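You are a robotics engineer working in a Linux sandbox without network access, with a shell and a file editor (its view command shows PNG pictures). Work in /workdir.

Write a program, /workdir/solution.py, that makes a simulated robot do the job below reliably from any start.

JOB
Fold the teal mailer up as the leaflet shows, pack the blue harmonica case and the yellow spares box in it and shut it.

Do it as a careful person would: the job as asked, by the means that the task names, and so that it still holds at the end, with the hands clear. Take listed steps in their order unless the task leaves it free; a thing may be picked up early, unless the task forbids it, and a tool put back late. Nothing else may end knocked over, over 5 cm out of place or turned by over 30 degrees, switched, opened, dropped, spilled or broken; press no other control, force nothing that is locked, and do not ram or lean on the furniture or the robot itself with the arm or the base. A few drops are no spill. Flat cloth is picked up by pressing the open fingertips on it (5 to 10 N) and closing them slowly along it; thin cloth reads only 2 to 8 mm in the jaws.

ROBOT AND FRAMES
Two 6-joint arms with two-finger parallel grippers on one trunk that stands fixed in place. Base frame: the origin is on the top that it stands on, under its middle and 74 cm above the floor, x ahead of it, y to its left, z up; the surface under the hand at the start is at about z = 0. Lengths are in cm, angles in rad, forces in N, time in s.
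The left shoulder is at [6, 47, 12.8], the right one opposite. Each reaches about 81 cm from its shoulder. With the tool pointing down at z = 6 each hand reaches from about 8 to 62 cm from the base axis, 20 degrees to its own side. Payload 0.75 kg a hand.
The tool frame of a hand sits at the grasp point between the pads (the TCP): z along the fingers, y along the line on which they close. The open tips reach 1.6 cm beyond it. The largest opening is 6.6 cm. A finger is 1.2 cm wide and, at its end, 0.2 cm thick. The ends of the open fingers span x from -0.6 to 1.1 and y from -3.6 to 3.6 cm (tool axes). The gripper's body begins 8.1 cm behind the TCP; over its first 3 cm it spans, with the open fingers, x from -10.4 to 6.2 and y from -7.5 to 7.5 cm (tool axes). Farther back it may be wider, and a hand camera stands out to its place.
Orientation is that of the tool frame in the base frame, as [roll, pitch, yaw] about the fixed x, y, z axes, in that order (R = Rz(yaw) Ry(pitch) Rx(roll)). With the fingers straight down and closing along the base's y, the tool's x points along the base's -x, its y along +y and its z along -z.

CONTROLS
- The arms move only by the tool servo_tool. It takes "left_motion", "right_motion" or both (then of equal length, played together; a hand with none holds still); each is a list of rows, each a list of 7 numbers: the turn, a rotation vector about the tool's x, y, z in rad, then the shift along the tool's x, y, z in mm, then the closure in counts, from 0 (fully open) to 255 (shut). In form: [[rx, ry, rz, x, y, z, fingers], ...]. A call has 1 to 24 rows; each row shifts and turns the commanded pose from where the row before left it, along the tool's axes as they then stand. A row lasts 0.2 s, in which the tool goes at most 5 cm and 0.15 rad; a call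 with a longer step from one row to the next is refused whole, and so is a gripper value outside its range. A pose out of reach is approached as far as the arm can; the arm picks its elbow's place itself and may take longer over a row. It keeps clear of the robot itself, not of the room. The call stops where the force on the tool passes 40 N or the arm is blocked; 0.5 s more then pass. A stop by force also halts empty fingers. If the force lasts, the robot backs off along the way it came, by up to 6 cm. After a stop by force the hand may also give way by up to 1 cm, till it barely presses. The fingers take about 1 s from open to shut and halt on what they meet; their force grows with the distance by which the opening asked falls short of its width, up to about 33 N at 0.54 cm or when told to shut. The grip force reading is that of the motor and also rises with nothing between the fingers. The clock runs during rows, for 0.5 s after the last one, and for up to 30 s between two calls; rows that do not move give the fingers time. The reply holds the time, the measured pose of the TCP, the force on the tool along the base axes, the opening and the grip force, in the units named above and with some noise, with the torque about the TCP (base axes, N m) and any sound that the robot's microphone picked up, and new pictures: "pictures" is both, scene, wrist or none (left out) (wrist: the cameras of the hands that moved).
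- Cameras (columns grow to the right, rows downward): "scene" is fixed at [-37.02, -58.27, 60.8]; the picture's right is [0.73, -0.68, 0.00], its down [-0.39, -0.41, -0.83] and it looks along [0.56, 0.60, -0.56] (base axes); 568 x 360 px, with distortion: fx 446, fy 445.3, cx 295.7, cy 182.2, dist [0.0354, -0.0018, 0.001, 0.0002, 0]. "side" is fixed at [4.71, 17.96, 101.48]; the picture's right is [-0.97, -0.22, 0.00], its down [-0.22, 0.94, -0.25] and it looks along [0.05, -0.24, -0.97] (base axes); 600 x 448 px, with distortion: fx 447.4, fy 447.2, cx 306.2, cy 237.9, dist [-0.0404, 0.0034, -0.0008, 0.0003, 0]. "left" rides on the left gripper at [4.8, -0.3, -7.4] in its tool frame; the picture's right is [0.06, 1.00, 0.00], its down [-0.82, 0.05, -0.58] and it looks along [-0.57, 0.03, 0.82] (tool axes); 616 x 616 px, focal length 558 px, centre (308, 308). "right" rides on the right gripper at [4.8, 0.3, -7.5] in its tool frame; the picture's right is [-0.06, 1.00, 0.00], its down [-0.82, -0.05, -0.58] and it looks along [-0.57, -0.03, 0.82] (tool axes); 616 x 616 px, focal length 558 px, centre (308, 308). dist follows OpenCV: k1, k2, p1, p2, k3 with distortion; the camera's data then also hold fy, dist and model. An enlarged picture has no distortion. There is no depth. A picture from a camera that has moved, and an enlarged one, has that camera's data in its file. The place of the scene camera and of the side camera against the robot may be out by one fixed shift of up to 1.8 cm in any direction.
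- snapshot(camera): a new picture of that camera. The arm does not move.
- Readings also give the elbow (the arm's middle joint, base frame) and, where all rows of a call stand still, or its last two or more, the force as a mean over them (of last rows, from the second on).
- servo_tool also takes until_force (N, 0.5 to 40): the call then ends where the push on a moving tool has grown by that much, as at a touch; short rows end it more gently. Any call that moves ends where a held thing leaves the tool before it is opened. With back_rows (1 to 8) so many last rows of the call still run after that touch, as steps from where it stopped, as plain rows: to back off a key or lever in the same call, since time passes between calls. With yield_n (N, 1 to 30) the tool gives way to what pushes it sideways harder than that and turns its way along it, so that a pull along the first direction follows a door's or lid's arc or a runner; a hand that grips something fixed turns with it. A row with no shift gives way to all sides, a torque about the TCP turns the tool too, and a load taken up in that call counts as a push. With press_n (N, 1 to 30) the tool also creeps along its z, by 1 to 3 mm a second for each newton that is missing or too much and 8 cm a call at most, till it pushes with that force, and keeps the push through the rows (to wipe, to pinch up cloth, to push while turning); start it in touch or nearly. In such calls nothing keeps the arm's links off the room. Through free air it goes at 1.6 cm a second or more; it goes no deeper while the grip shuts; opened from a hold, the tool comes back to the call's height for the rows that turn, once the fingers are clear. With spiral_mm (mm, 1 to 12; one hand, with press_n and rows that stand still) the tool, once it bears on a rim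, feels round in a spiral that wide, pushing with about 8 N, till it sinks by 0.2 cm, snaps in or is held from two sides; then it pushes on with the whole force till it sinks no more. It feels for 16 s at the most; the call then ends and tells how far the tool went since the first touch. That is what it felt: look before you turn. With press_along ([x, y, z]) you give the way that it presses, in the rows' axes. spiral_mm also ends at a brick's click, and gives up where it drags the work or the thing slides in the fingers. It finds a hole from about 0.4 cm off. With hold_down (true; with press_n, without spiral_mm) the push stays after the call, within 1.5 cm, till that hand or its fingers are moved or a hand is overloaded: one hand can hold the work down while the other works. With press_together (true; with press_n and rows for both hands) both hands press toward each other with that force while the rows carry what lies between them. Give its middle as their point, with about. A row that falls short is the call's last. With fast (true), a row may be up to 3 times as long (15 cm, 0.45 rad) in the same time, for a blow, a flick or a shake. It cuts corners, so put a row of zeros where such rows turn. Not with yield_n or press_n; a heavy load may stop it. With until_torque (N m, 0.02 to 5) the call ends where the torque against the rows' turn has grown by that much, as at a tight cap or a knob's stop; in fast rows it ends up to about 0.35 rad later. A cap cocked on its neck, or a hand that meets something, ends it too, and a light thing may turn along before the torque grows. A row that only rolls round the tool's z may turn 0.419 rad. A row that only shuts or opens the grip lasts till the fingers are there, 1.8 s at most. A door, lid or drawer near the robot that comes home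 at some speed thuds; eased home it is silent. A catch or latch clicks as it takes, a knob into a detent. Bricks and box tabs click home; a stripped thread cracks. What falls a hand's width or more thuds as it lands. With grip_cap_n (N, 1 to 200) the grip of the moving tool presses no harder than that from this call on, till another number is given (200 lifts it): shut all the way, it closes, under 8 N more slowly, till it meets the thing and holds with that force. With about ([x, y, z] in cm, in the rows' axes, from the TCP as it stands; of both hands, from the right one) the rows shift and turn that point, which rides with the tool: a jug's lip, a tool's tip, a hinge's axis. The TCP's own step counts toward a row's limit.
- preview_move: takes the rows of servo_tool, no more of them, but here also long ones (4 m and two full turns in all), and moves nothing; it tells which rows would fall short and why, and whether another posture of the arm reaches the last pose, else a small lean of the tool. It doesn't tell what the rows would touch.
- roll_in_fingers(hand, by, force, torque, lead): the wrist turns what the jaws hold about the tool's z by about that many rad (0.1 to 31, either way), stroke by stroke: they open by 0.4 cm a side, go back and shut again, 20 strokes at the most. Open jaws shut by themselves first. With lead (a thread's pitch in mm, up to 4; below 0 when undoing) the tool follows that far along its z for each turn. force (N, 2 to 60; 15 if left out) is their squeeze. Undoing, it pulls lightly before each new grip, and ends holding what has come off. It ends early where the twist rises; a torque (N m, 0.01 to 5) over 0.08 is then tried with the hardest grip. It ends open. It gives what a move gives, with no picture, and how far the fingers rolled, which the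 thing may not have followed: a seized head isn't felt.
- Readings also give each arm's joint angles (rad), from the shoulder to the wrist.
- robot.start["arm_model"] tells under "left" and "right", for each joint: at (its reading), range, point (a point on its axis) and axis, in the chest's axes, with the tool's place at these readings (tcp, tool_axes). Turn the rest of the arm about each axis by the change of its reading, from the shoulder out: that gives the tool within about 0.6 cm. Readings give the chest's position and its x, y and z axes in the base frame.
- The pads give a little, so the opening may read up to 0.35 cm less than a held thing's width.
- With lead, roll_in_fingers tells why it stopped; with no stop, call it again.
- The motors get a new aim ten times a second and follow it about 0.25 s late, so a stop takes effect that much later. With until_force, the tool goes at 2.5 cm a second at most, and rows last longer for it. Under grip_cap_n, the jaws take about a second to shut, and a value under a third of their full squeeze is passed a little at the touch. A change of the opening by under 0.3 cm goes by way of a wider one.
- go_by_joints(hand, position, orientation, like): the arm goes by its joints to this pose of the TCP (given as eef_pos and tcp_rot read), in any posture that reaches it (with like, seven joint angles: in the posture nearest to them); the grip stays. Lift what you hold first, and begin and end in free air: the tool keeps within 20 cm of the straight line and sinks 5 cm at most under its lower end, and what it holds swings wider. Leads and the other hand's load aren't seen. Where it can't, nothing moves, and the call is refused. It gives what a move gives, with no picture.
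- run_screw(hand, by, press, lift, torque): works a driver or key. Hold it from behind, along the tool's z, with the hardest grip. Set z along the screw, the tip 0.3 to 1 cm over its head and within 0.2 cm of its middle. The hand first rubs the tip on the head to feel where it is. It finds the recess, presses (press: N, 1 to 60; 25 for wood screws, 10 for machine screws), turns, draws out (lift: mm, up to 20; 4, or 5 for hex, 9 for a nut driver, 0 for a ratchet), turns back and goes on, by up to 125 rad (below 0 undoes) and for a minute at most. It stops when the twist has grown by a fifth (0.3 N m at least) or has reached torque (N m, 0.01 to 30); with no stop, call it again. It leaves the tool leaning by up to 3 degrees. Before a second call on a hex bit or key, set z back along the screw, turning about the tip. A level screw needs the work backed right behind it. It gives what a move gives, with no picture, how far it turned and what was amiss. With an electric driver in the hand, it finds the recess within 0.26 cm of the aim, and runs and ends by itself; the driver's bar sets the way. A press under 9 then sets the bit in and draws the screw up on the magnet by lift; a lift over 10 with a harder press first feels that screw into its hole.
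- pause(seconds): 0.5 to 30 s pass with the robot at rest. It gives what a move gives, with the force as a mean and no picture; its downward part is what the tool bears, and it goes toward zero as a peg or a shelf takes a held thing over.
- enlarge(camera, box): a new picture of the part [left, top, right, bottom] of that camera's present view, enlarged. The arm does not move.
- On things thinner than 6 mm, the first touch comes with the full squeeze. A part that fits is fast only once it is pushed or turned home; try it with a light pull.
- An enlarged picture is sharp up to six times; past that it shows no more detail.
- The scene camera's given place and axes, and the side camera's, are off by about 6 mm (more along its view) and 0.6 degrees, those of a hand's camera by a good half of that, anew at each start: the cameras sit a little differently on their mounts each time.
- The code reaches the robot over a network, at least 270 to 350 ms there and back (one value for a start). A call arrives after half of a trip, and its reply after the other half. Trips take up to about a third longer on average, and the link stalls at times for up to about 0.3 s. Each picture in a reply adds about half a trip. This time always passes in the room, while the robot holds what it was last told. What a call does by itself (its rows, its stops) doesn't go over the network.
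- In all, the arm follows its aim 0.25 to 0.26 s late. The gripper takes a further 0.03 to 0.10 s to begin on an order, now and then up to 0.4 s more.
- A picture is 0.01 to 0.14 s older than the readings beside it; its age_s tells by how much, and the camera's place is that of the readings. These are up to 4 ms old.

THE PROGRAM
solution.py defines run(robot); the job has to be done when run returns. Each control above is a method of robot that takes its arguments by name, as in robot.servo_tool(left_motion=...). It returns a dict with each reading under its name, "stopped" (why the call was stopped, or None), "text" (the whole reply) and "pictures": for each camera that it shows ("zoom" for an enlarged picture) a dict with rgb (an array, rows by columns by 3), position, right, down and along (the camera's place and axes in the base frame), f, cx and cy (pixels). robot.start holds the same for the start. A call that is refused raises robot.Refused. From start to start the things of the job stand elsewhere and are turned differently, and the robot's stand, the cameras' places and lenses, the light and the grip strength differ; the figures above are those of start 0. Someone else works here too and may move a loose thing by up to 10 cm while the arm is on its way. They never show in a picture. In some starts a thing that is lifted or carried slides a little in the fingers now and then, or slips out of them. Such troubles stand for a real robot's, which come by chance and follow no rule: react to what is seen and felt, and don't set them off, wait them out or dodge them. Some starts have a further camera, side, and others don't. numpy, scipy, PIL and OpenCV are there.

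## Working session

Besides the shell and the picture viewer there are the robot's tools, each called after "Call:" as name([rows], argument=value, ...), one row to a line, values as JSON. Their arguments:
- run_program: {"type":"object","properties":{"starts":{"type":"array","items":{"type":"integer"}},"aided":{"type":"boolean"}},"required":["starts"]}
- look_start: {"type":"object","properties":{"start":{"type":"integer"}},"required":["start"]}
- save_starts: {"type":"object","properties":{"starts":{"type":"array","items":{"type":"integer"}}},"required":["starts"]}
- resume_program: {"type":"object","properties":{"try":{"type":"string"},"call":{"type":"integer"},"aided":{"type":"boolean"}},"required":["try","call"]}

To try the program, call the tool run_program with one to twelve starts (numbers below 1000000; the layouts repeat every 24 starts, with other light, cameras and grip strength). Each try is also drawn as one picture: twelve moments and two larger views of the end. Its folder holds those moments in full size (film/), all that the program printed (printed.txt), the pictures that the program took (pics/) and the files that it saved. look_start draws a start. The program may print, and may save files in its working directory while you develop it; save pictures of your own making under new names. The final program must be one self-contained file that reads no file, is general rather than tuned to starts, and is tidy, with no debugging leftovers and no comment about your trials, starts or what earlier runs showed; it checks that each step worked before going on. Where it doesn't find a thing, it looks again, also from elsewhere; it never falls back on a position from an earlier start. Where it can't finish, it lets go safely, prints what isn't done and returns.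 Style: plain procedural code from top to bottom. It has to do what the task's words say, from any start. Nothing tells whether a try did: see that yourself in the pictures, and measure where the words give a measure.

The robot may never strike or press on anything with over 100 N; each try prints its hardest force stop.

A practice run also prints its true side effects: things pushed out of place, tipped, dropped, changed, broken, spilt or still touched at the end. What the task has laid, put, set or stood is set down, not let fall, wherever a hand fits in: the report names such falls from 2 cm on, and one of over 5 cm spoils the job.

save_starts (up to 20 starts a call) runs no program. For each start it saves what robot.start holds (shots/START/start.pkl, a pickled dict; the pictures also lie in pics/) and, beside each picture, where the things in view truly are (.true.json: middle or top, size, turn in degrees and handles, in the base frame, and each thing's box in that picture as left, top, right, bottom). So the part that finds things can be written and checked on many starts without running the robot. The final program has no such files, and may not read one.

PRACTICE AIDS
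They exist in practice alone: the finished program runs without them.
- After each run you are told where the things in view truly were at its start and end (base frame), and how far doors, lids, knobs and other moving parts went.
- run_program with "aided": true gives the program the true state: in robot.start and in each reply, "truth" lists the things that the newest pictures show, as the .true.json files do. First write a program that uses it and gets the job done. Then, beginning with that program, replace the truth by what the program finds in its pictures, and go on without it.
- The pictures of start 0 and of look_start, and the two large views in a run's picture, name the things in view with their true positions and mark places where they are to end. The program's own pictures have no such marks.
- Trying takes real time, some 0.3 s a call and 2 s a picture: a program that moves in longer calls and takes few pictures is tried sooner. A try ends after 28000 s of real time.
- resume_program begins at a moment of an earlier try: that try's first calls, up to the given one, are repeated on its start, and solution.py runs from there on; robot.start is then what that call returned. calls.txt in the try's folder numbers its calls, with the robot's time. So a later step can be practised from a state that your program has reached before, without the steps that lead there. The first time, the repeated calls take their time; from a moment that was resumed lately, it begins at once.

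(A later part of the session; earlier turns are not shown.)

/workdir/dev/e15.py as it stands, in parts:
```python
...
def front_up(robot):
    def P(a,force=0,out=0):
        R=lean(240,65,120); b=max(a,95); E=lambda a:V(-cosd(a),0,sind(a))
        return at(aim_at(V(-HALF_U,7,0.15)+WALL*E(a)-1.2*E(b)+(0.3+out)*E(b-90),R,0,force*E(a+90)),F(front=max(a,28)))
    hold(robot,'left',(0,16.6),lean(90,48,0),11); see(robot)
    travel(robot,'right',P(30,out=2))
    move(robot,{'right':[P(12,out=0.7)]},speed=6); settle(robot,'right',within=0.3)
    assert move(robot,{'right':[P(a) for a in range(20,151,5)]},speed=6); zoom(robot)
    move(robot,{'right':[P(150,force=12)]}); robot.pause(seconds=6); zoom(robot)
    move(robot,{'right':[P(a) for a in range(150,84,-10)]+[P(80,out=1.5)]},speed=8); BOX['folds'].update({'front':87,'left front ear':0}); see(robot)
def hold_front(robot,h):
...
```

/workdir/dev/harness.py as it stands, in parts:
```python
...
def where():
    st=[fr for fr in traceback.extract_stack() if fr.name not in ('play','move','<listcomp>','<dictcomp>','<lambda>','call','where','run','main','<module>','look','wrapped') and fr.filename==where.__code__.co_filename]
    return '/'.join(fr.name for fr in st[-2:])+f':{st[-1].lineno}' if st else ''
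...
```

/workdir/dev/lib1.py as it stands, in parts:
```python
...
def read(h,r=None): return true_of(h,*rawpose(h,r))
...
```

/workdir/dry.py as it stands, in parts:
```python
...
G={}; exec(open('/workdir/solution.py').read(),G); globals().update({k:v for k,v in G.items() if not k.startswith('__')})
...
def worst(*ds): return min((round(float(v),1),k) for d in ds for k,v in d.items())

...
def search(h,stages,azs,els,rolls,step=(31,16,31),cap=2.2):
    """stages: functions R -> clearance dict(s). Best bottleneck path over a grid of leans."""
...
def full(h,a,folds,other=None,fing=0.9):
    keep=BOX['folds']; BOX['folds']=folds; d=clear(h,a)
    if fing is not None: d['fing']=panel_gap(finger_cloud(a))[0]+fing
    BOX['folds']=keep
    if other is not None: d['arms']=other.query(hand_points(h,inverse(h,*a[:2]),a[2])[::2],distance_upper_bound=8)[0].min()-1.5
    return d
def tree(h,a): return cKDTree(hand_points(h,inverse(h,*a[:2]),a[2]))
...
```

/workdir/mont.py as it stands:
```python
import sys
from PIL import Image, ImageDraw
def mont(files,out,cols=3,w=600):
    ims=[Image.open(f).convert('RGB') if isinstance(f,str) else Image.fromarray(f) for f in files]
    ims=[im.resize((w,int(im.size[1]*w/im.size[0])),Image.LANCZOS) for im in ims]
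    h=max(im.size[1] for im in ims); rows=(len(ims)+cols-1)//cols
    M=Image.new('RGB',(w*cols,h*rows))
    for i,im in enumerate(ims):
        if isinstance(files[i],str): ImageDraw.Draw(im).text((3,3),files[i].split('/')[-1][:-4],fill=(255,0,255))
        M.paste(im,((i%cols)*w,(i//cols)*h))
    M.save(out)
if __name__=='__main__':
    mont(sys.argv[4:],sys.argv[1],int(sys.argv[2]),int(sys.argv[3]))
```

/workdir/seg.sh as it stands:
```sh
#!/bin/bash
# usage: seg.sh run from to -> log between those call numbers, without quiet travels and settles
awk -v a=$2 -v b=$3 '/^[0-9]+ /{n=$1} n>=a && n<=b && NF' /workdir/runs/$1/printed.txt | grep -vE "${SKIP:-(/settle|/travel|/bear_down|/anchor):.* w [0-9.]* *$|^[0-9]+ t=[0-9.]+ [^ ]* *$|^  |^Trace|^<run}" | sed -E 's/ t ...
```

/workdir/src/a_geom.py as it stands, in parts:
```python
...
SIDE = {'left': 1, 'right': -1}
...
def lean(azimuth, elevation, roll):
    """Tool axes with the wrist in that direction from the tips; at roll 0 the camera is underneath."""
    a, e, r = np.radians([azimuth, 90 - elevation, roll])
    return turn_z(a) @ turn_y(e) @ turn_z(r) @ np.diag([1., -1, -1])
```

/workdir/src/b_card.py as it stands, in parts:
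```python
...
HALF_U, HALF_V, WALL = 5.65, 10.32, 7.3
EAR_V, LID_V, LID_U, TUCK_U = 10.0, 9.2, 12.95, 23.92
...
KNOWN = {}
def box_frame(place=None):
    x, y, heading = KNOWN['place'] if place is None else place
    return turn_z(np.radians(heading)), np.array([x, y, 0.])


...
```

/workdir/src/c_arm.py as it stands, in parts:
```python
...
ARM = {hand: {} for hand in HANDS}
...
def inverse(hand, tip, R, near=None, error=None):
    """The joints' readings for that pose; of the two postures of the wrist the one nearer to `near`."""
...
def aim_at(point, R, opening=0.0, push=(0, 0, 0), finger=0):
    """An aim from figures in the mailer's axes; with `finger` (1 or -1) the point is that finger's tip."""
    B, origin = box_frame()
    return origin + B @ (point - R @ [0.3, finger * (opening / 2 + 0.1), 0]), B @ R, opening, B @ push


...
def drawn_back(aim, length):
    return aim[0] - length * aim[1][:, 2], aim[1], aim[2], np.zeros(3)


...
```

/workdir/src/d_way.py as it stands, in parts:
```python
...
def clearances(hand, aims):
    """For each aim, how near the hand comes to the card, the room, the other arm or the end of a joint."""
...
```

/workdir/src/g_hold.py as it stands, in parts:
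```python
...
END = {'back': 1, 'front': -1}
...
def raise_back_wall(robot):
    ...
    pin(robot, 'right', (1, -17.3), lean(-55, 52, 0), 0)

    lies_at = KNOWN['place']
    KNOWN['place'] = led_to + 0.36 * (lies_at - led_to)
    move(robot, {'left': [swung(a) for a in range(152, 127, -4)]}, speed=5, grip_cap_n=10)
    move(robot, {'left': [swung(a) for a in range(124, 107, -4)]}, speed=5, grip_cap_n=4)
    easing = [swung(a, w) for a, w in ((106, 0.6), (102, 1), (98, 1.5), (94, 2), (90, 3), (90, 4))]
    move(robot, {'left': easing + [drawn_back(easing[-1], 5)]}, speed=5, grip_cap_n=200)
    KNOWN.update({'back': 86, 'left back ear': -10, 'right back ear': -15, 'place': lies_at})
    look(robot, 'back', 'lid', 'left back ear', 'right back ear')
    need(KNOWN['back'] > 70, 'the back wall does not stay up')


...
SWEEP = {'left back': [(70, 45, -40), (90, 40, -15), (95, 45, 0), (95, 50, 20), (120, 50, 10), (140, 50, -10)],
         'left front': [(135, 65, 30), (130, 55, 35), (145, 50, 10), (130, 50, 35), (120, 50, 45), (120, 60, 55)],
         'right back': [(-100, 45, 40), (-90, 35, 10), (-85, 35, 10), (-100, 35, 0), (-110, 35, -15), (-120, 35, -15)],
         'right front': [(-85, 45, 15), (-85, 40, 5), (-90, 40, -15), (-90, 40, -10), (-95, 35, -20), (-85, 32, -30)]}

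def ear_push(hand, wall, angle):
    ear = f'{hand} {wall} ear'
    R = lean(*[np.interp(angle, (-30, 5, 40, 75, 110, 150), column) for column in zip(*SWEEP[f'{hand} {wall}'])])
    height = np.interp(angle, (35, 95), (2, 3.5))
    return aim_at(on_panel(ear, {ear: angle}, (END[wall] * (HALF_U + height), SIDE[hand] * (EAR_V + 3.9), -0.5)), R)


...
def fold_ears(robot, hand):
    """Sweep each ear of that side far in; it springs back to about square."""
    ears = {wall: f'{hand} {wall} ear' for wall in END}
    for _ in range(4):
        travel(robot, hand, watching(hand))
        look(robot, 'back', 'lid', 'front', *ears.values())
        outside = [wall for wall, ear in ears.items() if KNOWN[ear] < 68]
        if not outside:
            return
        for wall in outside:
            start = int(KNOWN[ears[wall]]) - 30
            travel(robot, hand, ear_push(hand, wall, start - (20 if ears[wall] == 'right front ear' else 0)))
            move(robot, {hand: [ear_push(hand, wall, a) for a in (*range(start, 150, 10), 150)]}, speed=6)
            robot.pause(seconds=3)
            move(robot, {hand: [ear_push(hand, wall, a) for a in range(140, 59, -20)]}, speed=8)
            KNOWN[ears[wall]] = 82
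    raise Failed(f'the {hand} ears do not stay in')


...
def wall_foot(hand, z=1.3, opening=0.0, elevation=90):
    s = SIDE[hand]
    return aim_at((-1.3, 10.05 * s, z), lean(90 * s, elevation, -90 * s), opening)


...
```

```bash
cd /workdir && cat runs/046_start{9,2,19}/printed.txt | grep -E "^SEE.* fit " | python3 -c "
import sys,re
for l in sys.stdin:
    m=re.search(r'fit (\d+) (\d+)',l); a,b=int(m[1]),int(m[2])
    if a<0.66*b: print(round(a/b,2),l[:150].strip())
" | sort -n | cut -c1-170; ./seg.sh 046_start9 20 125
```

```text
0.53 SEE298 lead_wings_in:1268 BAD [24.4 -2.9 0.1] d 0.3 0.1 0.5 err -0.2 -0.1 0.1 fit 167 316 L=30/nan T=51/59 LW=94/84 RW=103/84
0.55 SEE302 shut_lid/approach:701 BAD [24.4 -3.1 0.9] d 0.0 -0.2 0.8 err -0.2 -0.3 0.9 fit 112 205 B=85/91 L=30/21 T=51/59 LW=94/84 RW=103/84
0.57 SEE300 lead_wings_in:1268 BAD [25.0 -2.9 -2.5] d 0.6 -0.0 -0.2 err -0.4 0.0 -0.5 fit 166 291 L=33/nan T=52/58 LW=94/85 RW=90/85
0.58 SEE313 shut_lid:1296 BAD [25.3 -2.9 -6.1] d 0.9 0.2 -7.0 err -0.3 0.0 -0.1 fit 310 536 L=67/62 T=-5/-5 LW=96/89 RW=96/nan
0.59 SEE147 build_right_wall/slide:803 BAD [25.8 -3.4 6.9] d -0.2 -0.4 0.9 err 0.0 0.1 0.9 fit 142 241 TILT(2, 0.5) RFE=0/-12
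0.61 SEE177 build_right_wall/lift_side:991 [26.2 -2.7 6.2] d 0.0 0.3 0.1 err -0.2 0.4 0.2 fit 160 262 TILT(2, 1.0) RO=37/32 RT=14/8
0.61 SEE273 hold_side_wall/approach:701 [24.5 -2.8 -1.7] d -0.0 0.0 0.1 err -0.4 0.1 0.3 fit 162 266
0.61 SEE304 shut_lid/approach:701 [24.3 -2.9 -2.5] d -0.6 -0.1 -0.0 err -1.1 -0.0 -0.5 fit 110 179 B=83/91 L=30/22 LW=94/85
0.62 SEE287 crease_lid_flaps/crease:1227 [24.4 -2.9 -2.4] d -0.1 -0.0 -0.8 err -0.4 0.0 -0.4 fit 173 280 L=2/nan RW=58/58
0.62 SEE291 lead_wings_in/approach:701 [24.1 -3.0 -0.4] d -0.1 -0.1 0.3 err -0.2 -0.1 -0.4 fit 232 376 T=60/54
0.62 SEE314 shut_lid:1296 [25.1 -3.2 -8.2] d 0.8 -0.2 -5.7 err -0.6 0.1 -0.2 fit 324 520 L=67/63 T=-3/-5 LW=104/89 RW=96/nan
0.63 SEE150 build_right_wall/fold_ears:960 [25.9 -3.2 6.8] d 0.0 0.2 -0.2 err -0.0 0.1 0.8 fit 174 278 TILT(2, 0.5) F=89/90 B=87/86 L=-2/nan RBE=-21/nan RF
0.63 SEE154 build_right_wall/slide:803 [25.9 -3.6 6.3] d -0.1 -0.6 0.3 err 0.2 -0.5 0.3 fit 163 259 TILT(1, 0.4) RFE=0/-13
0.63 SEE273 hold_side_wall/approach:701 [24.2 -3.0 -0.4] d -0.1 0.0 0.2 err -0.2 0.0 0.6 fit 149 238 TILT(1, 0.3)
0.63 SEE285 crease_lid_flaps/crease:1227 [24.2 -2.9 -0.7] d -0.0 0.0 -0.3 err -0.2 -0.0 0.3 fit 150 238 L=2/nan T=60/54 RW=58/58
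0.64 SEE157 build_right_wall/fold_ears:960 [26.0 -3.3 6.6] d 0.1 0.3 0.2 err 0.2 -0.3 0.6 fit 200 312 TILT(1, 0.3) F=88/90 B=86/85 L=-1/nan RBE=-21/nan RFE
0.64 SEE263 crease_lid_flaps/crease:1227 [24.5 -3.2 -1.1] d 0.1 -0.3 -0.6 err -0.1 -0.2 -0.1 fit 205 322 L=3/-0 T=60/57
0.65 SEE271 crease_lid_flaps/crease:1227 [24.5 -2.8 -1.8] d 0.0 0.1 0.0 err -0.4 0.1 0.2 fit 186 285 L=2/nan LW=57/59
SEE20 find_mailer:782 [11.9 -14.0 -3.2] d -0.1 -0.0 -0.2 err -0.4 0.1 -0.2 fit 1494 1533
=== mark find_mailer at call 37
SEE23 approach:701 [11.9 -14.0 -3.2] d -0.0 0.0 -0.0 err -0.4 0.1 -0.2 fit 418 442
43 approach:703 | r 7.4 0.1 2.7 e -1 1 -3 F -3 -9 0 w 6.61 
45 pin:796 | r 7.3 0.0 0.5 e -2 0 -0 F 2 3 24 w 6.55 
46 slide:801 | r 4.4 -2.5 0.5 e 1 1 0 F 7 12 4 w 6.55 >> place:10.3 -15.8 -3.0 
SEE28 slide:803 [9.8 -15.6 -2.9] d 1.2 1.2 -3.4 err -0.4 0.2 0.1 fit 382 399
=== mark square_up at call 50
53 pin:796 | r 9.5 -5.0 0.6 e 0 0 1 F -2 -7 19 w 6.61 
SEE35 raise_back_wall:871 [9.8 -15.6 -2.8] d 0.0 0.0 0.1 err -0.4 0.1 0.2 fit 308 328
61 pry:821 | l 9.0 12.6 1.7 e 0 0 1 F 2 -4 5 w 6.61 
62 pry:823 | l 9.1 12.2 0.5 e 1 4 -1 F -7 24 9 w 6.61 
63 pry:824 | l 9.1 12.6 0.4 e 1 2 -1 F 4 -9 3 w 5.29 
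64 pry:828 | l 9.1 11.0 4.4 e 1 2 -0 F -3 15 8 w 4.59 >> LBE:52 
65 pry:829 | l 9.1 10.4 4.9 e 1 -0 -2 F -5 19 -3 w 6.58 >> LBE:23 
66 pick_up_flap:836 | l 9.0 13.4 2.6 e 0 -4 -2 F 2 -2 5 w 6.58 
70 pick_up_flap:839 | l 9.0 10.4 3.1 e 0 -1 -2 F -4 15 3 w 3.50 >> LBE:50 
71 pick_up_flap:840 | l 9.2 11.6 2.6 e 2 0 2 F 11 -12 -0 w 0.20 >> LBE:56 
74 raise_back_wall:876 | l 5.5 11.8 4.4 e 2 -2 4 F 4 -15 -2 w 0.22 >> B:58 LBE:45 
75 raise_back_wall:879 | l 7.2 12.7 3.4 e 1 -1 2 F -11 10 5 w 0.25 | r -8.3 -18.5 13.2 e 1 -1 2 F 3 3 -8 w 6.61 >> LBE:5 place:26.2 -17.5 0.0 
76 raise_back_wall:881 | l 3.6 11.5 4.1 e 4 -3 8 F 4 -3 8 w 0.28 >> B:141 LBE:-43 RBE:-7 place:24.9 -18.1 -4.0 
SEE53 raise_back_wall:883 [24.1 -18.0 -6.3] d -0.4 -0.6 -1.3 err -0.4 0.0 -0.3 fit 159 213 B=142/144 LBE=-43/-42 RBE=0/-15
81 travel:466 | r 1.5 -4.1 5.9 e 2 -1 -1 F -8 -8 1 w 0.00 >> RBE:-18 place:24.4 -17.9 -7.0 
82 raise_back_wall:888 | r 0.9 -3.7 3.6 e 5 3 9 F 2 -5 22 w 0.00 >> B:147 RBE:-22 
84 raise_back_wall:890 | r 1.3 -4.0 7.0 e 1 0 2 F 1 1 -10 w 0.00 >> RBE:-30 
86 pin:796 | r 1.0 -17.3 0.6 e 0 -0 1 F -3 -4 25 w 0.00 
87 raise_back_wall:895 | l 4.9 11.8 3.9 e -2 -2 -1 F -11 12 0 w 0.34 >> B:118 LBE:-33 RBE:-14 
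88 raise_back_wall:896 | l 5.5 12.1 3.7 e -4 -3 -0 F -0 -6 3 w 0.42 >> B:100 LBE:-19 
89 raise_back_wall:898 | l 7.6 16.4 6.4 e 2 0 -3 F 11 -13 -5 w 4.03 >> B:87 LBE:-12 
SEE63 raise_back_wall:900 [23.8 -17.8 -7.0] d -0.3 0.2 -0.7 err -0.4 0.0 0.0 fit 332 376 B=87/87 L=1/nan LBE=-10/-12 RBE=-12/-14
=== mark raise_back_wall at call 93
95 pin:796 | l 0.1 13.4 0.7 e 1 -1 2 F -0 2 15 w 6.61 
97 slide:801 | l 0.4 11.3 0.7 e 1 -1 2 F -4 11 24 w 6.61 | r 5.1 -18.5 0.7 e -5 7 2 F -16 11 16 w 0.00 >> place:25.4 -18.6 -1.0 
SEE69 slide:803 [25.0 -18.6 -1.7] d -0.5 1.4 -1.7 err -0.4 0.0 -0.7 fit 270 296
104 pry:821 | r -10.5 8.6 1.7 e -2 0 0 F 0 2 6 w 6.55 
105 pry:823 | r -10.5 8.6 0.7 e -10 -0 1 F -11 -17 13 w 6.61 
106 pry:824 | r -10.9 8.6 0.6 e -8 0 1 F -8 1 17 w 5.38 
107 pry:828 | r -8.7 8.7 5.8 e -9 1 -3 F -6 -2 -8 w 3.56 >> F:49 
108 pry:829 | r -7.7 8.7 6.4 e -2 1 -3 F -1 2 -10 w 6.55 >> F:21 
SEE77 raise_front_wall:929 [24.9 -18.5 -1.6] d -0.0 0.0 0.1 err -0.5 0.1 -0.6 fit 241 272 F=21/21 B=84/85 L=1/-0
115 pin:796 | l 1.1 15.9 0.6 e 1 -1 1 F -1 7 17 w 6.61 
118 raise_front_wall:923 | r -13.7 7.9 0.6 e -2 -1 -1 F -2 2 6 w 0.00 
119 raise_front_wall:925 | r -2.4 8.3 5.0 e -18 3 16 F -3 1 9 w 0.00 >> F:126 
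120 raise_front_wall:925 | r -1.2 8.3 3.9 e -6 3 5 F -19 -6 25 w 0.00 >> F:142 LFE:-8 RFE:-7 
122 raise_front_wall:927 | r -8.6 8.1 5.5 e -1 1 -2 F 1 0 4 w 0.00 >> F:88 LFE:-13 RFE:-13 
SEE88 raise_front_wall:929 [25.2 -18.9 -1.3] d 0.2 -0.3 0.4 err -0.4 0.0 -0.3 fit 268 308 F=87/88 B=84/85 L=1/-0 LFE=0/-13 RFE=0/-13
=== mark raise_front_wall at call 126
```

```bash
cd /workdir && cat dev/refit.py dev/ed.py dev/vis.py; cat > /tmp/s.py <<'E'
import pickle
for r in ('046_start9','046_start2'):
    L=pickle.load(open(f'/workdir/runs/{r}/log.pkl','rb'))
    for i,e in enumerate(L):
        if e.get('fit')=='fit_card' and i>185:
            A=e['after']; T=e['truth']
            print(i,e['tag'][-22:],' '.join(f"{A[k]:.0f}" for k in ('back','lid','front','left outer','left top','left inner','right outer','right top','right inner','left back ear')),'| true',*[T.get(k) for k in ('back','lid','front')])
E
python3 - < /tmp/s.py
```

```text
"""replays logged fit_card calls with the present vision code"""
exec(open('/workdir/dev/vis.py').read())
SHORT=lambda n:''.join(w[0] for w in n.split()).upper()
def fat(v):
    return view_of(v['camera'],dict(v,rgb=cv2.imdecode(v['rgb'],1)))
def entries(run,kind='fit_card'):
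    return [(i,e) for i,e in enumerate(pickle.load(open(f'/workdir/runs/{run}/log.pkl','rb'))) if e.get('fit')==kind]
def refit(e,skip=(),folds=None):
    KNOWN.update(e['before']); views=[fat(v) for v in e['args'][0] if v['camera'] not in skip]; T=e['truth']; t0=time.time()
    for h in HANDS: ARM[h].update(aim=e['aims'][h],q=inverse(h,*e['aims'][h][:2]))
    folds=e['args'][1] if folds is None else folds
    ok=fit_card(views,folds)
    s=('' if ok else 'BAD ')+f"{time.time()-t0:.1f}s err {KNOWN['place']-T['place']}"
    for n in PANELS:
        if n in folds or n in T and abs(T[n]-KNOWN[n])>8 and not n.endswith(('top','inner')): s+=f" {SHORT(n)}={KNOWN[n]:.0f}/{T.get(n,np.nan):.0f}"
    return s,views
def sub(f,*pairs):
    s=open(f).read()
    for a,b in pairs:
        assert a in s,(f,a); s=s.replace(a,b)
    open(f,'w').write(s)
def redef(f,name,text):
    import re
    s=open(f).read(); m=re.search(r'^def '+name+r'\(.*?(?=^\n\n\S|\Z)',s,re.S|re.M); assert m,name
    open(f,'w').write(s[:m.start()]+text.strip('\n')+'\n'+s[m.end():] if text else s[:m.start()]+s[m.end():].lstrip('\n'))
import pickle,json,glob,time,sys
for f in sorted(glob.glob('/workdir/src/*.py')): exec(open(f).read())
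sys.path.insert(0,'/workdir')
from mont import mont
np.set_printoptions(precision=2,suppress=True,linewidth=200)
def V(*a): return np.array(a,float)
class Shot:
    def __init__(s,n):
        s.start=pickle.load(open(f'/workdir/shots/{n}/start.pkl','rb'))
        s.truth={t['name']:t for f in glob.glob(f'/workdir/shots/{n}/pics/*.true.json') for t in (lambda d:d if isinstance(d,list) else d.get('things',d.get('truth')))(json.load(open(f)))}
        t=s.truth['teal mailer']; s.place=V(*t['centre'][:2],t['yaw']+90)
def straight(p):
    K=np.array([[p['f'],0,p['cx']-.5],[0,p['fy'],p['cy']-.5],[0,0,1]]); K2=K.copy(); K2[1,1]=p['f']
    return dict(p,rgb=cv2.undistort(p['rgb'],K,p['dist'],None,K2))
def draw(view,known=None):
    known=known or KNOWN; im=view['rgb'].copy(); P=project(view,known,np.vstack(near_faces(view,card_rims(known))))[0]
    idx=match_edges(view,known,0.4)[0]
    for i,p in enumerate(P):
        if np.isfinite(p[0]) and abs(p).max()<999: cv2.circle(im,tuple(np.round(p).astype(int)),2 if i in idx else 1,(255,0,0) if i in idx else (255,255,255),-1)
    return im
192 d_right_wall/slide:803 85 1 89 89 90 90 90 90 90 90 | true 85.8 None 89.3
204 _goods/stow_goods:1152 85 1 89 89 90 90 90 90 90 90 | true None 0.2 89.3
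216 _goods/stow_goods:1163 86 0 89 89 90 90 90 90 90 90 | true 85.7 0.2 89.5
228 _goods/stow_goods:1152 86 0 89 89 90 90 90 90 90 90 | true None 0.2 89.5
240 _goods/stow_goods:1163 85 -1 88 89 90 90 90 90 90 90 | true 85.6 -1.6 86.4
246 side_wall/approach:701 84 -0 88 89 90 90 90 90 90 90 | true 85.6 -1.6 86.4
253 se_lid_flaps/slide:803 85 1 88 89 90 90 90 90 90 90 | true 85.6 -0.3 83.0
262 _lid_flaps/crease:1227 84 2 88 89 90 90 90 90 90 90 | true 85.5 -0.6 83.1
271 _lid_flaps/crease:1227 83 2 88 89 90 90 90 90 90 90 | true 85.2 None 83.0
273 side_wall/approach:701 83 2 88 89 90 90 90 90 90 90 | true None None 83.0
287 _lid_flaps/crease:1227 83 2 88 89 90 90 90 90 90 90 | true 85.2 None 83.0
293 _wings_in/approach:701 83 2 88 89 90 90 90 90 90 90 | true None -1.2 None
300 lead_wings_in:1268 83 33 88 89 90 90 90 90 90 90 | true None None None
304 shut_lid/approach:701 83 30 88 89 90 90 89 90 90 90 | true 91.0 21.7 None
314 shut_lid:1296 87 67 88 88 90 90 89 90 90 90 | true None 63.1 None
194 d_right_wall/slide:803 86 1 89 89 90 90 90 90 90 90 | true 87.3 None 88.6
206 _goods/stow_goods:1152 86 1 88 89 90 90 90 90 90 90 | true None 0.0 88.6
216 _goods/stow_goods:1163 86 1 89 89 90 90 90 90 90 90 | true 87.3 -1.5 88.6
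227 _goods/stow_goods:1152 85 0 89 89 90 90 90 90 90 90 | true None -1.5 88.6
239 _goods/stow_goods:1163 85 0 88 89 90 90 90 90 90 90 | true 87.0 -1.3 83.1
245 side_wall/approach:701 85 1 88 89 90 90 89 90 90 90 | true 87.0 -1.3 83.1
252 se_lid_flaps/slide:803 85 1 88 89 90 90 89 90 90 90 | true 87.0 -0.7 83.0
263 _lid_flaps/crease:1227 85 3 88 88 90 90 89 90 90 90 | true 87.0 -0.3 83.0
271 _lid_flaps/crease:1227 84 3 88 89 90 90 89 90 90 90 | true 87.0 None 83.1
273 side_wall/approach:701 84 3 87 89 90 90 89 90 90 90 | true None None 83.1
285 _lid_flaps/crease:1227 84 2 87 89 90 90 89 90 90 90 | true 86.7 None 83.0
291 _wings_in/approach:701 85 3 87 89 90 90 88 90 90 90 | true None 0.1 None
298 lead_wings_in:1268 85 30 87 89 90 90 88 90 90 90 | true None None None
302 shut_lid/approach:701 85 30 87 89 90 90 88 90 90 90 | true 91.0 20.7 None
313 shut_lid:1296 88 67 87 89 90 90 88 90 90 90 | true None 62.1 None
```

```bash
cd /workdir && cat > dev/flank.py <<'E'
from dry import *
def fc(a):
    F=[]
    for s in np.arange(1.5,9,0.4):
        x0,x1=np.interp(s,[0,6.7,9],[-.2,-2.6,-2.3]),np.interp(s,[0,6.7,9],[.85,2.8,2.3]); y=np.interp(s,[0,4,5.5,7],[.15,1.85,2.4,2.6])
        F+=[[x*(1 if yy==0 else 0.6),g*(a[2]/2+yy),-s] for g in (1,-1) for x in (x0,0,x1) for yy in (0,y)]
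    return a[0]+np.array(F)@a[1].T
def pushed_to(h,wall,a):
    B,o=box_frame(); P=(fc(a)-o)@B; s=SIDE[h]
    du=-END[wall]*P[:,0]+HALF_U; dv=s*P[:,1]-EAR_V; r=np.hypot(du,dv); ang=np.degrees(np.arctan2(du,dv))
    top=np.interp(r,[0,2.8,5.2],[7.2,7.0,5.6]); ok=(r<5.2)&(P[:,2]<top)
    if not ok.any(): return -99,0
    k=np.argmax(np.where(ok,ang,-999)); return ang[k],r[k]
def rep(h,wall,leans,other=None):
    G['SWEEP'][f'{h} {wall}']=leans; print(h,wall)
    for a in (-55,-30,-10,20,50,80,100,120,150):
        A=ear_push(h,wall,a); d=full(h,A,{f'{h} {wall} ear':max(a,-13)},other,None)
        print(' ',a,worst(d),'q',np.degrees(inverse(h,*A[:2])).round()[2:],'flank %.0f r %.1f'%pushed_to(h,wall,A), np.round(clearances(h,[A,drawn_back(A,3)]),1) if a==-55 else '')
E
cat > /tmp/s.py <<'E'
exec(open('dev/flank.py').read())
KNOWN.update({'back':88,'front':90,'left back ear':82,'right back ear':-13,'right front ear':-13,'left front ear':-13,'place':V(23,-17,0)})
hold=aim_at((-HALF_U,-5.5,4.6),lean(-90,70,180),0); other=tree('right',hold); ARM['right'].update(q=inverse('right',*hold[:2]),aim=hold)
F=[(85,45,-15),(82,42,-5),(82,40,15),(82,40,10),(85,35,20),(85,32,30)]
rep('left','front',F,other)
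KNOWN['left back ear']=-13;rep('left','back',SWEEP['left back'],other)
KNOWN['place']=V(26,-3,6); KNOWN.update({f'left {n}':90 for n in ('outer','top','inner','back ear','front ear')})
hold=wall_foot('left'); other=tree('left',hold); ARM['left'].update(q=inverse('left',*hold[:2]),aim=hold)
rep('right','front',SWEEP['right front'],other)
rep('right','back',SWEEP['right back'],other)
rep('right','back',[(-85,42,25)]+SWEEP['right back'][1:],other)
E
python3 - < /tmp/s.py
```

```text
left front
  -55 (0.8, 'mast') q [ 112.   79.   13. -107.] flank -12 r 5.1 [0.3 1.1]
  -30 (1.6, 'q5') q [ 115.   83.   15. -112.] flank -8 r 5.0 
  -10 (2.2, 'q5') q [ 116.   90.   18. -117.] flank 5 r 5.2 
  20 (3.0, 'q5') q [ 115.   93.   23. -111.] flank 23 r 5.0 
  50 (3.3, 'card') q [ 112.   90.   25. -100.] flank 46 r 5.1 
  80 (2.1, 'card') q [107.  86.  25. -96.] flank 69 r 5.1 
  100 (2.0, 'card') q [106.  94.  24. -97.] flank 85 r 4.3 
  120 (1.9, 'card') q [105. 102.  24. -97.] flank 104 r 3.3 
  150 (1.3, 'card') q [103. 109.  24. -96.] flank 138 r 2.4 
left back
  -55 (0.5, 'card') q [  82.   55.   48. -134.] flank -32 r 5.0 [0.2 2. ]
  -30 (1.2, 'card') q [  88.   57.   47. -137.] flank -20 r 5.1 
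  -10 (1.2, 'card') q [ 100.   70.   34. -127.] flank -2 r 5.1 
  20 (1.1, 'card') q [ 107.   82.   22. -110.] flank 22 r 5.1 
  50 (0.5, 'card') q [105.  60.  18. -69.] flank 46 r 4.7 
  80 (0.2, 'card') q [100.  31.  19. -23.] flank 72 r 4.4 
  100 (1.2, 'card') q [ 97. -10.  17.  27.] flank 92 r 4.5 
  120 (0.5, 'card') q [ 91. -33.  25.  52.] flank 111 r 4.6 
  150 (0.5, 'card') q [ 80. -40.  38.  55.] flank 141 r 4.0 
right front
  -55 (2.3, 'elbow') q [ 147.   87.   35. -145.] flank -12 r 5.1 [0.3 1.1]
  -30 (2.3, 'elbow') q [ 147.   84.   37. -145.] flank -8 r 5.0 
  -10 (2.4, 'elbow') q [ 147.   85.   41. -145.] flank 3 r 5.1 
  20 (2.7, 'elbow') q [ 145.   88.   43. -135.] flank 22 r 5.1 
  50 (3.2, 'elbow') q [ 142.   88.   42. -123.] flank 44 r 5.2 
  80 (3.2, 'card') q [ 139.   89.   41. -122.] flank 67 r 5.1 
  100 (3.3, 'card') q [ 139.   97.   40. -120.] flank 84 r 4.2 
  120 (2.4, 'card') q [ 139.  101.   42. -118.] flank 105 r 3.3 
  150 (1.3, 'card') q [ 135.   97.   47. -112.] flank 138 r 2.4 
right back
  -55 (0.2, 'card') q [ 122.   74.   37. -155.] flank -3 r 5.1 [0.1 0.7]
  -30 (1.3, 'card') q [ 125.   75.   37. -157.] flank -3 r 5.1 
  -10 (1.7, 'card') q [ 127.   80.   45. -153.] flank 3 r 5.2 
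  20 (2.0, 'card') q [ 128.   81.   53. -147.] flank 19 r 5.0 
  50 (2.5, 'card') q [ 132.   85.   50. -145.] flank 42 r 5.1 
  80 (2.9, 'card') q [ 139.  104.   39. -139.] flank 68 r 4.9 
  100 (2.4, 'card') q [ 140.  116.   34. -133.] flank 86 r 4.6 
  120 (1.9, 'card') q [ 140.  129.   29. -134.] flank 104 r 4.4 
  150 (1.2, 'card') q [ 137.  149.   24. -145.] flank 136 r 3.4 
right back
  -55 (0.0, 'leaf') q [ 114.   67.   51. -146.] flank -17 r 5.2 [0.  0.7]
  -30 (0.9, 'card') q [ 118.   67.   51. -148.] flank -11 r 5.1 
  -10 (1.4, 'leaf') q [ 123.   75.   51. -147.] flank -2 r 5.0 
  20 (2.0, 'card') q [ 128.   81.   53. -147.] flank 19 r 5.0 
  50 (2.5, 'card') q [ 132.   85.   50. -145.] flank 42 r 5.1 
  80 (2.9, 'card') q [ 139.  104.   39. -139.] flank 68 r 4.9 
  100 (2.4, 'card') q [ 140.  116.   34. -133.] flank 86 r 4.6 
  120 (1.9, 'card') q [ 140.  129.   29. -134.] flank 104 r 4.4 
  150 (1.2, 'card') q [ 137.  149.   24. -145.] flank 136 r 3.4 
```

```bash
cd /workdir && grep -h heard runs/0[34]*/printed.txt | sed -E 's/\|.*heard/ heard/' | cut -c1-120; cat > /tmp/s.py <<'E'
import pickle
L=pickle.load(open('/workdir/runs/046_start9/log.pkl','rb'))
for e in L:
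    if 'r' in e and 'click' in e['r']['text']: print(e['r'].keys()); print(e['r']['text']); break
E
python3 - < /tmp/s.py;  W=170 ./seg.sh 046_start22 37 70;  W=170 ./seg.sh 046_start6 37 60
```

```text
147 t=292.8 to_left:641  heard: click, click
147 t=292.8 to_left:645  heard: click, click
213 t=423.9 right_roll/roll:674  heard: click, click
226 t=482.9 build_right_wall/fold_ears:967  heard: click, click
269 t=585.4 build_right_wall/roll_side:1033  heard: click, click
216 t=463.4 build_right_wall/fold_ears:967  heard: click, click
260 t=569.0 build_right_wall/roll_side:1033  heard: click, click
219 t=473.5 build_right_wall/fold_ears:967  heard: click, click
327 t=682.7 pack_goods/stow_goods:1156  heard: click, click
dict_keys(['stopped', 'text', 'clock', 'left_eef_pos', 'left_tcp_rot', 'left_ft_force', 'left_torque', 'left_width', 'left_grip_force', 'left_joint angles', 'left_elbow', 'right_eef_pos', 'right_tcp_rot', 'right_ft_force', 'right_torque', 'right_width', 'right_grip_force', 'right_joint angles', 'right_elbow', "right joints allow a turn about the tool's z of", 'chest position', 'chest axes', 'heard', 'stops so far', 'pictures'])
clock: 473.5
left_eef_pos: [23.29, 6.98, 3.24]
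left_tcp_rot: [3.122, 0.033, 0.122]
left_ft_force: [1.0, -1.6, -2.9]
left_torque: [0.34, 0.19, 0.08]
left_width: 0.84
left_grip_force: 22.0
left_joint angles: [1.145, 0.407, 0.0, 1.679, 0.044, 1.047, -1.895]
left_elbow: [13.18, 31.21, 37.98]
right_eef_pos: [29.95, -10.62, 4.49]
right_tcp_rot: [2.78, 0.879, -2.449]
right_ft_force: [-5.1, -10.7, 5.3]
right_torque: [0.03, -0.04, 0.05]
right_width: 0.0
right_grip_force: 17.9
right_joint angles: [0.895, 0.175, 0.0, 2.374, 2.564, 0.38, -2.468]
right_elbow: [12.89, -38.31, 41.3]
right joints allow a turn about the tool's z of: [5.411, -0.524]
chest position: [-0.01, -0.01, 12.8]
chest axes: [[1.0, 0.0, 0.0], [0.0, 1.0, 0.0], [0.0, 0.0, 1.0]]
heard: click, click
stops so far: 1, the hardest at 40 N
SEE24 approach:701 [2.1 -19.6 23.2] d -0.0 0.0 -0.1 err -0.2 -0.0 0.2 fit 240 260
45 approach:703 | r 7.5 -0.0 2.7 e 0 -0 -3 F -0 -11 -1 w 6.59 
47 pin:796 | r 7.3 -0.0 0.2 e -2 -0 -3 F 3 4 14 w 6.57 
51 slide:801 | r 14.7 -2.9 0.3 e -6 3 -2 F -12 -6 21 w 6.48 >> place:9.3 -19.6 17.0 
SEE32 slide:803 [9.1 -19.6 16.9] d -0.9 -3.5 20.4 err -0.2 0.0 -0.1 fit 334 353
58 pin:796 | r 7.4 -0.1 0.3 e -1 -1 -2 F -2 -2 18 w 6.55 
61 slide:801 | r 7.8 1.0 0.3 e -1 1 -2 F -5 -10 15 w 6.55 
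SEE39 slide:803 [9.3 -19.6 16.9] d 0.3 -3.5 19.4 err -0.2 0.0 -0.1 fit 337 356
68 pin:796 | r 7.6 -0.1 0.3 e 1 -1 -2 F 2 2 18 w 6.55 
70 slide:801 | r 7.9 0.9 0.3 e 1 -1 -2 F -0 -5 13 w 6.59 
SEE45 slide:803 [9.3 -19.6 16.9] d 0.4 -3.5 19.4 err -0.2 0.0 -0.1 fit 337 354
SEE23 approach:701 [13.1 -20.5 -37.2] d 0.0 0.0 0.0 err 0.5 0.0 -0.2 fit 383 400
43 approach:703 | r 7.5 -0.2 2.7 e 0 -2 -3 F 2 -0 5 w 6.60 
45 pin:796 | r 7.5 -0.1 0.4 e -0 -1 -1 F 0 3 25 w 6.60 
46 slide:801 | r -0.6 5.7 0.4 e 4 -2 -1 F -2 -17 12 w 6.60 >> place:10.4 -11.8 -29.0 
SEE28 slide:803 [10.9 -11.6 -29.0] d 2.5 4.3 -34.6 err 0.6 0.1 -0.0 fit 384 411
53 pin:796 | r 7.5 -0.1 0.4 e -0 -1 -1 F 1 1 19 w 6.60 
55 slide:801 | r 7.3 -1.7 0.4 e 2 1 -1 F 5 12 3 w 6.60 
SEE34 slide:803 [10.7 -11.6 -28.5] d 2.0 5.6 -32.8 err 0.5 0.1 -0.5 fit 389 413
60 travel:464 | r 7.3 -1.8 1.9 e 1 0 -1 F -1 -2 -12 w 6.60 >> place:10.1 -11.8 -28.0 
```

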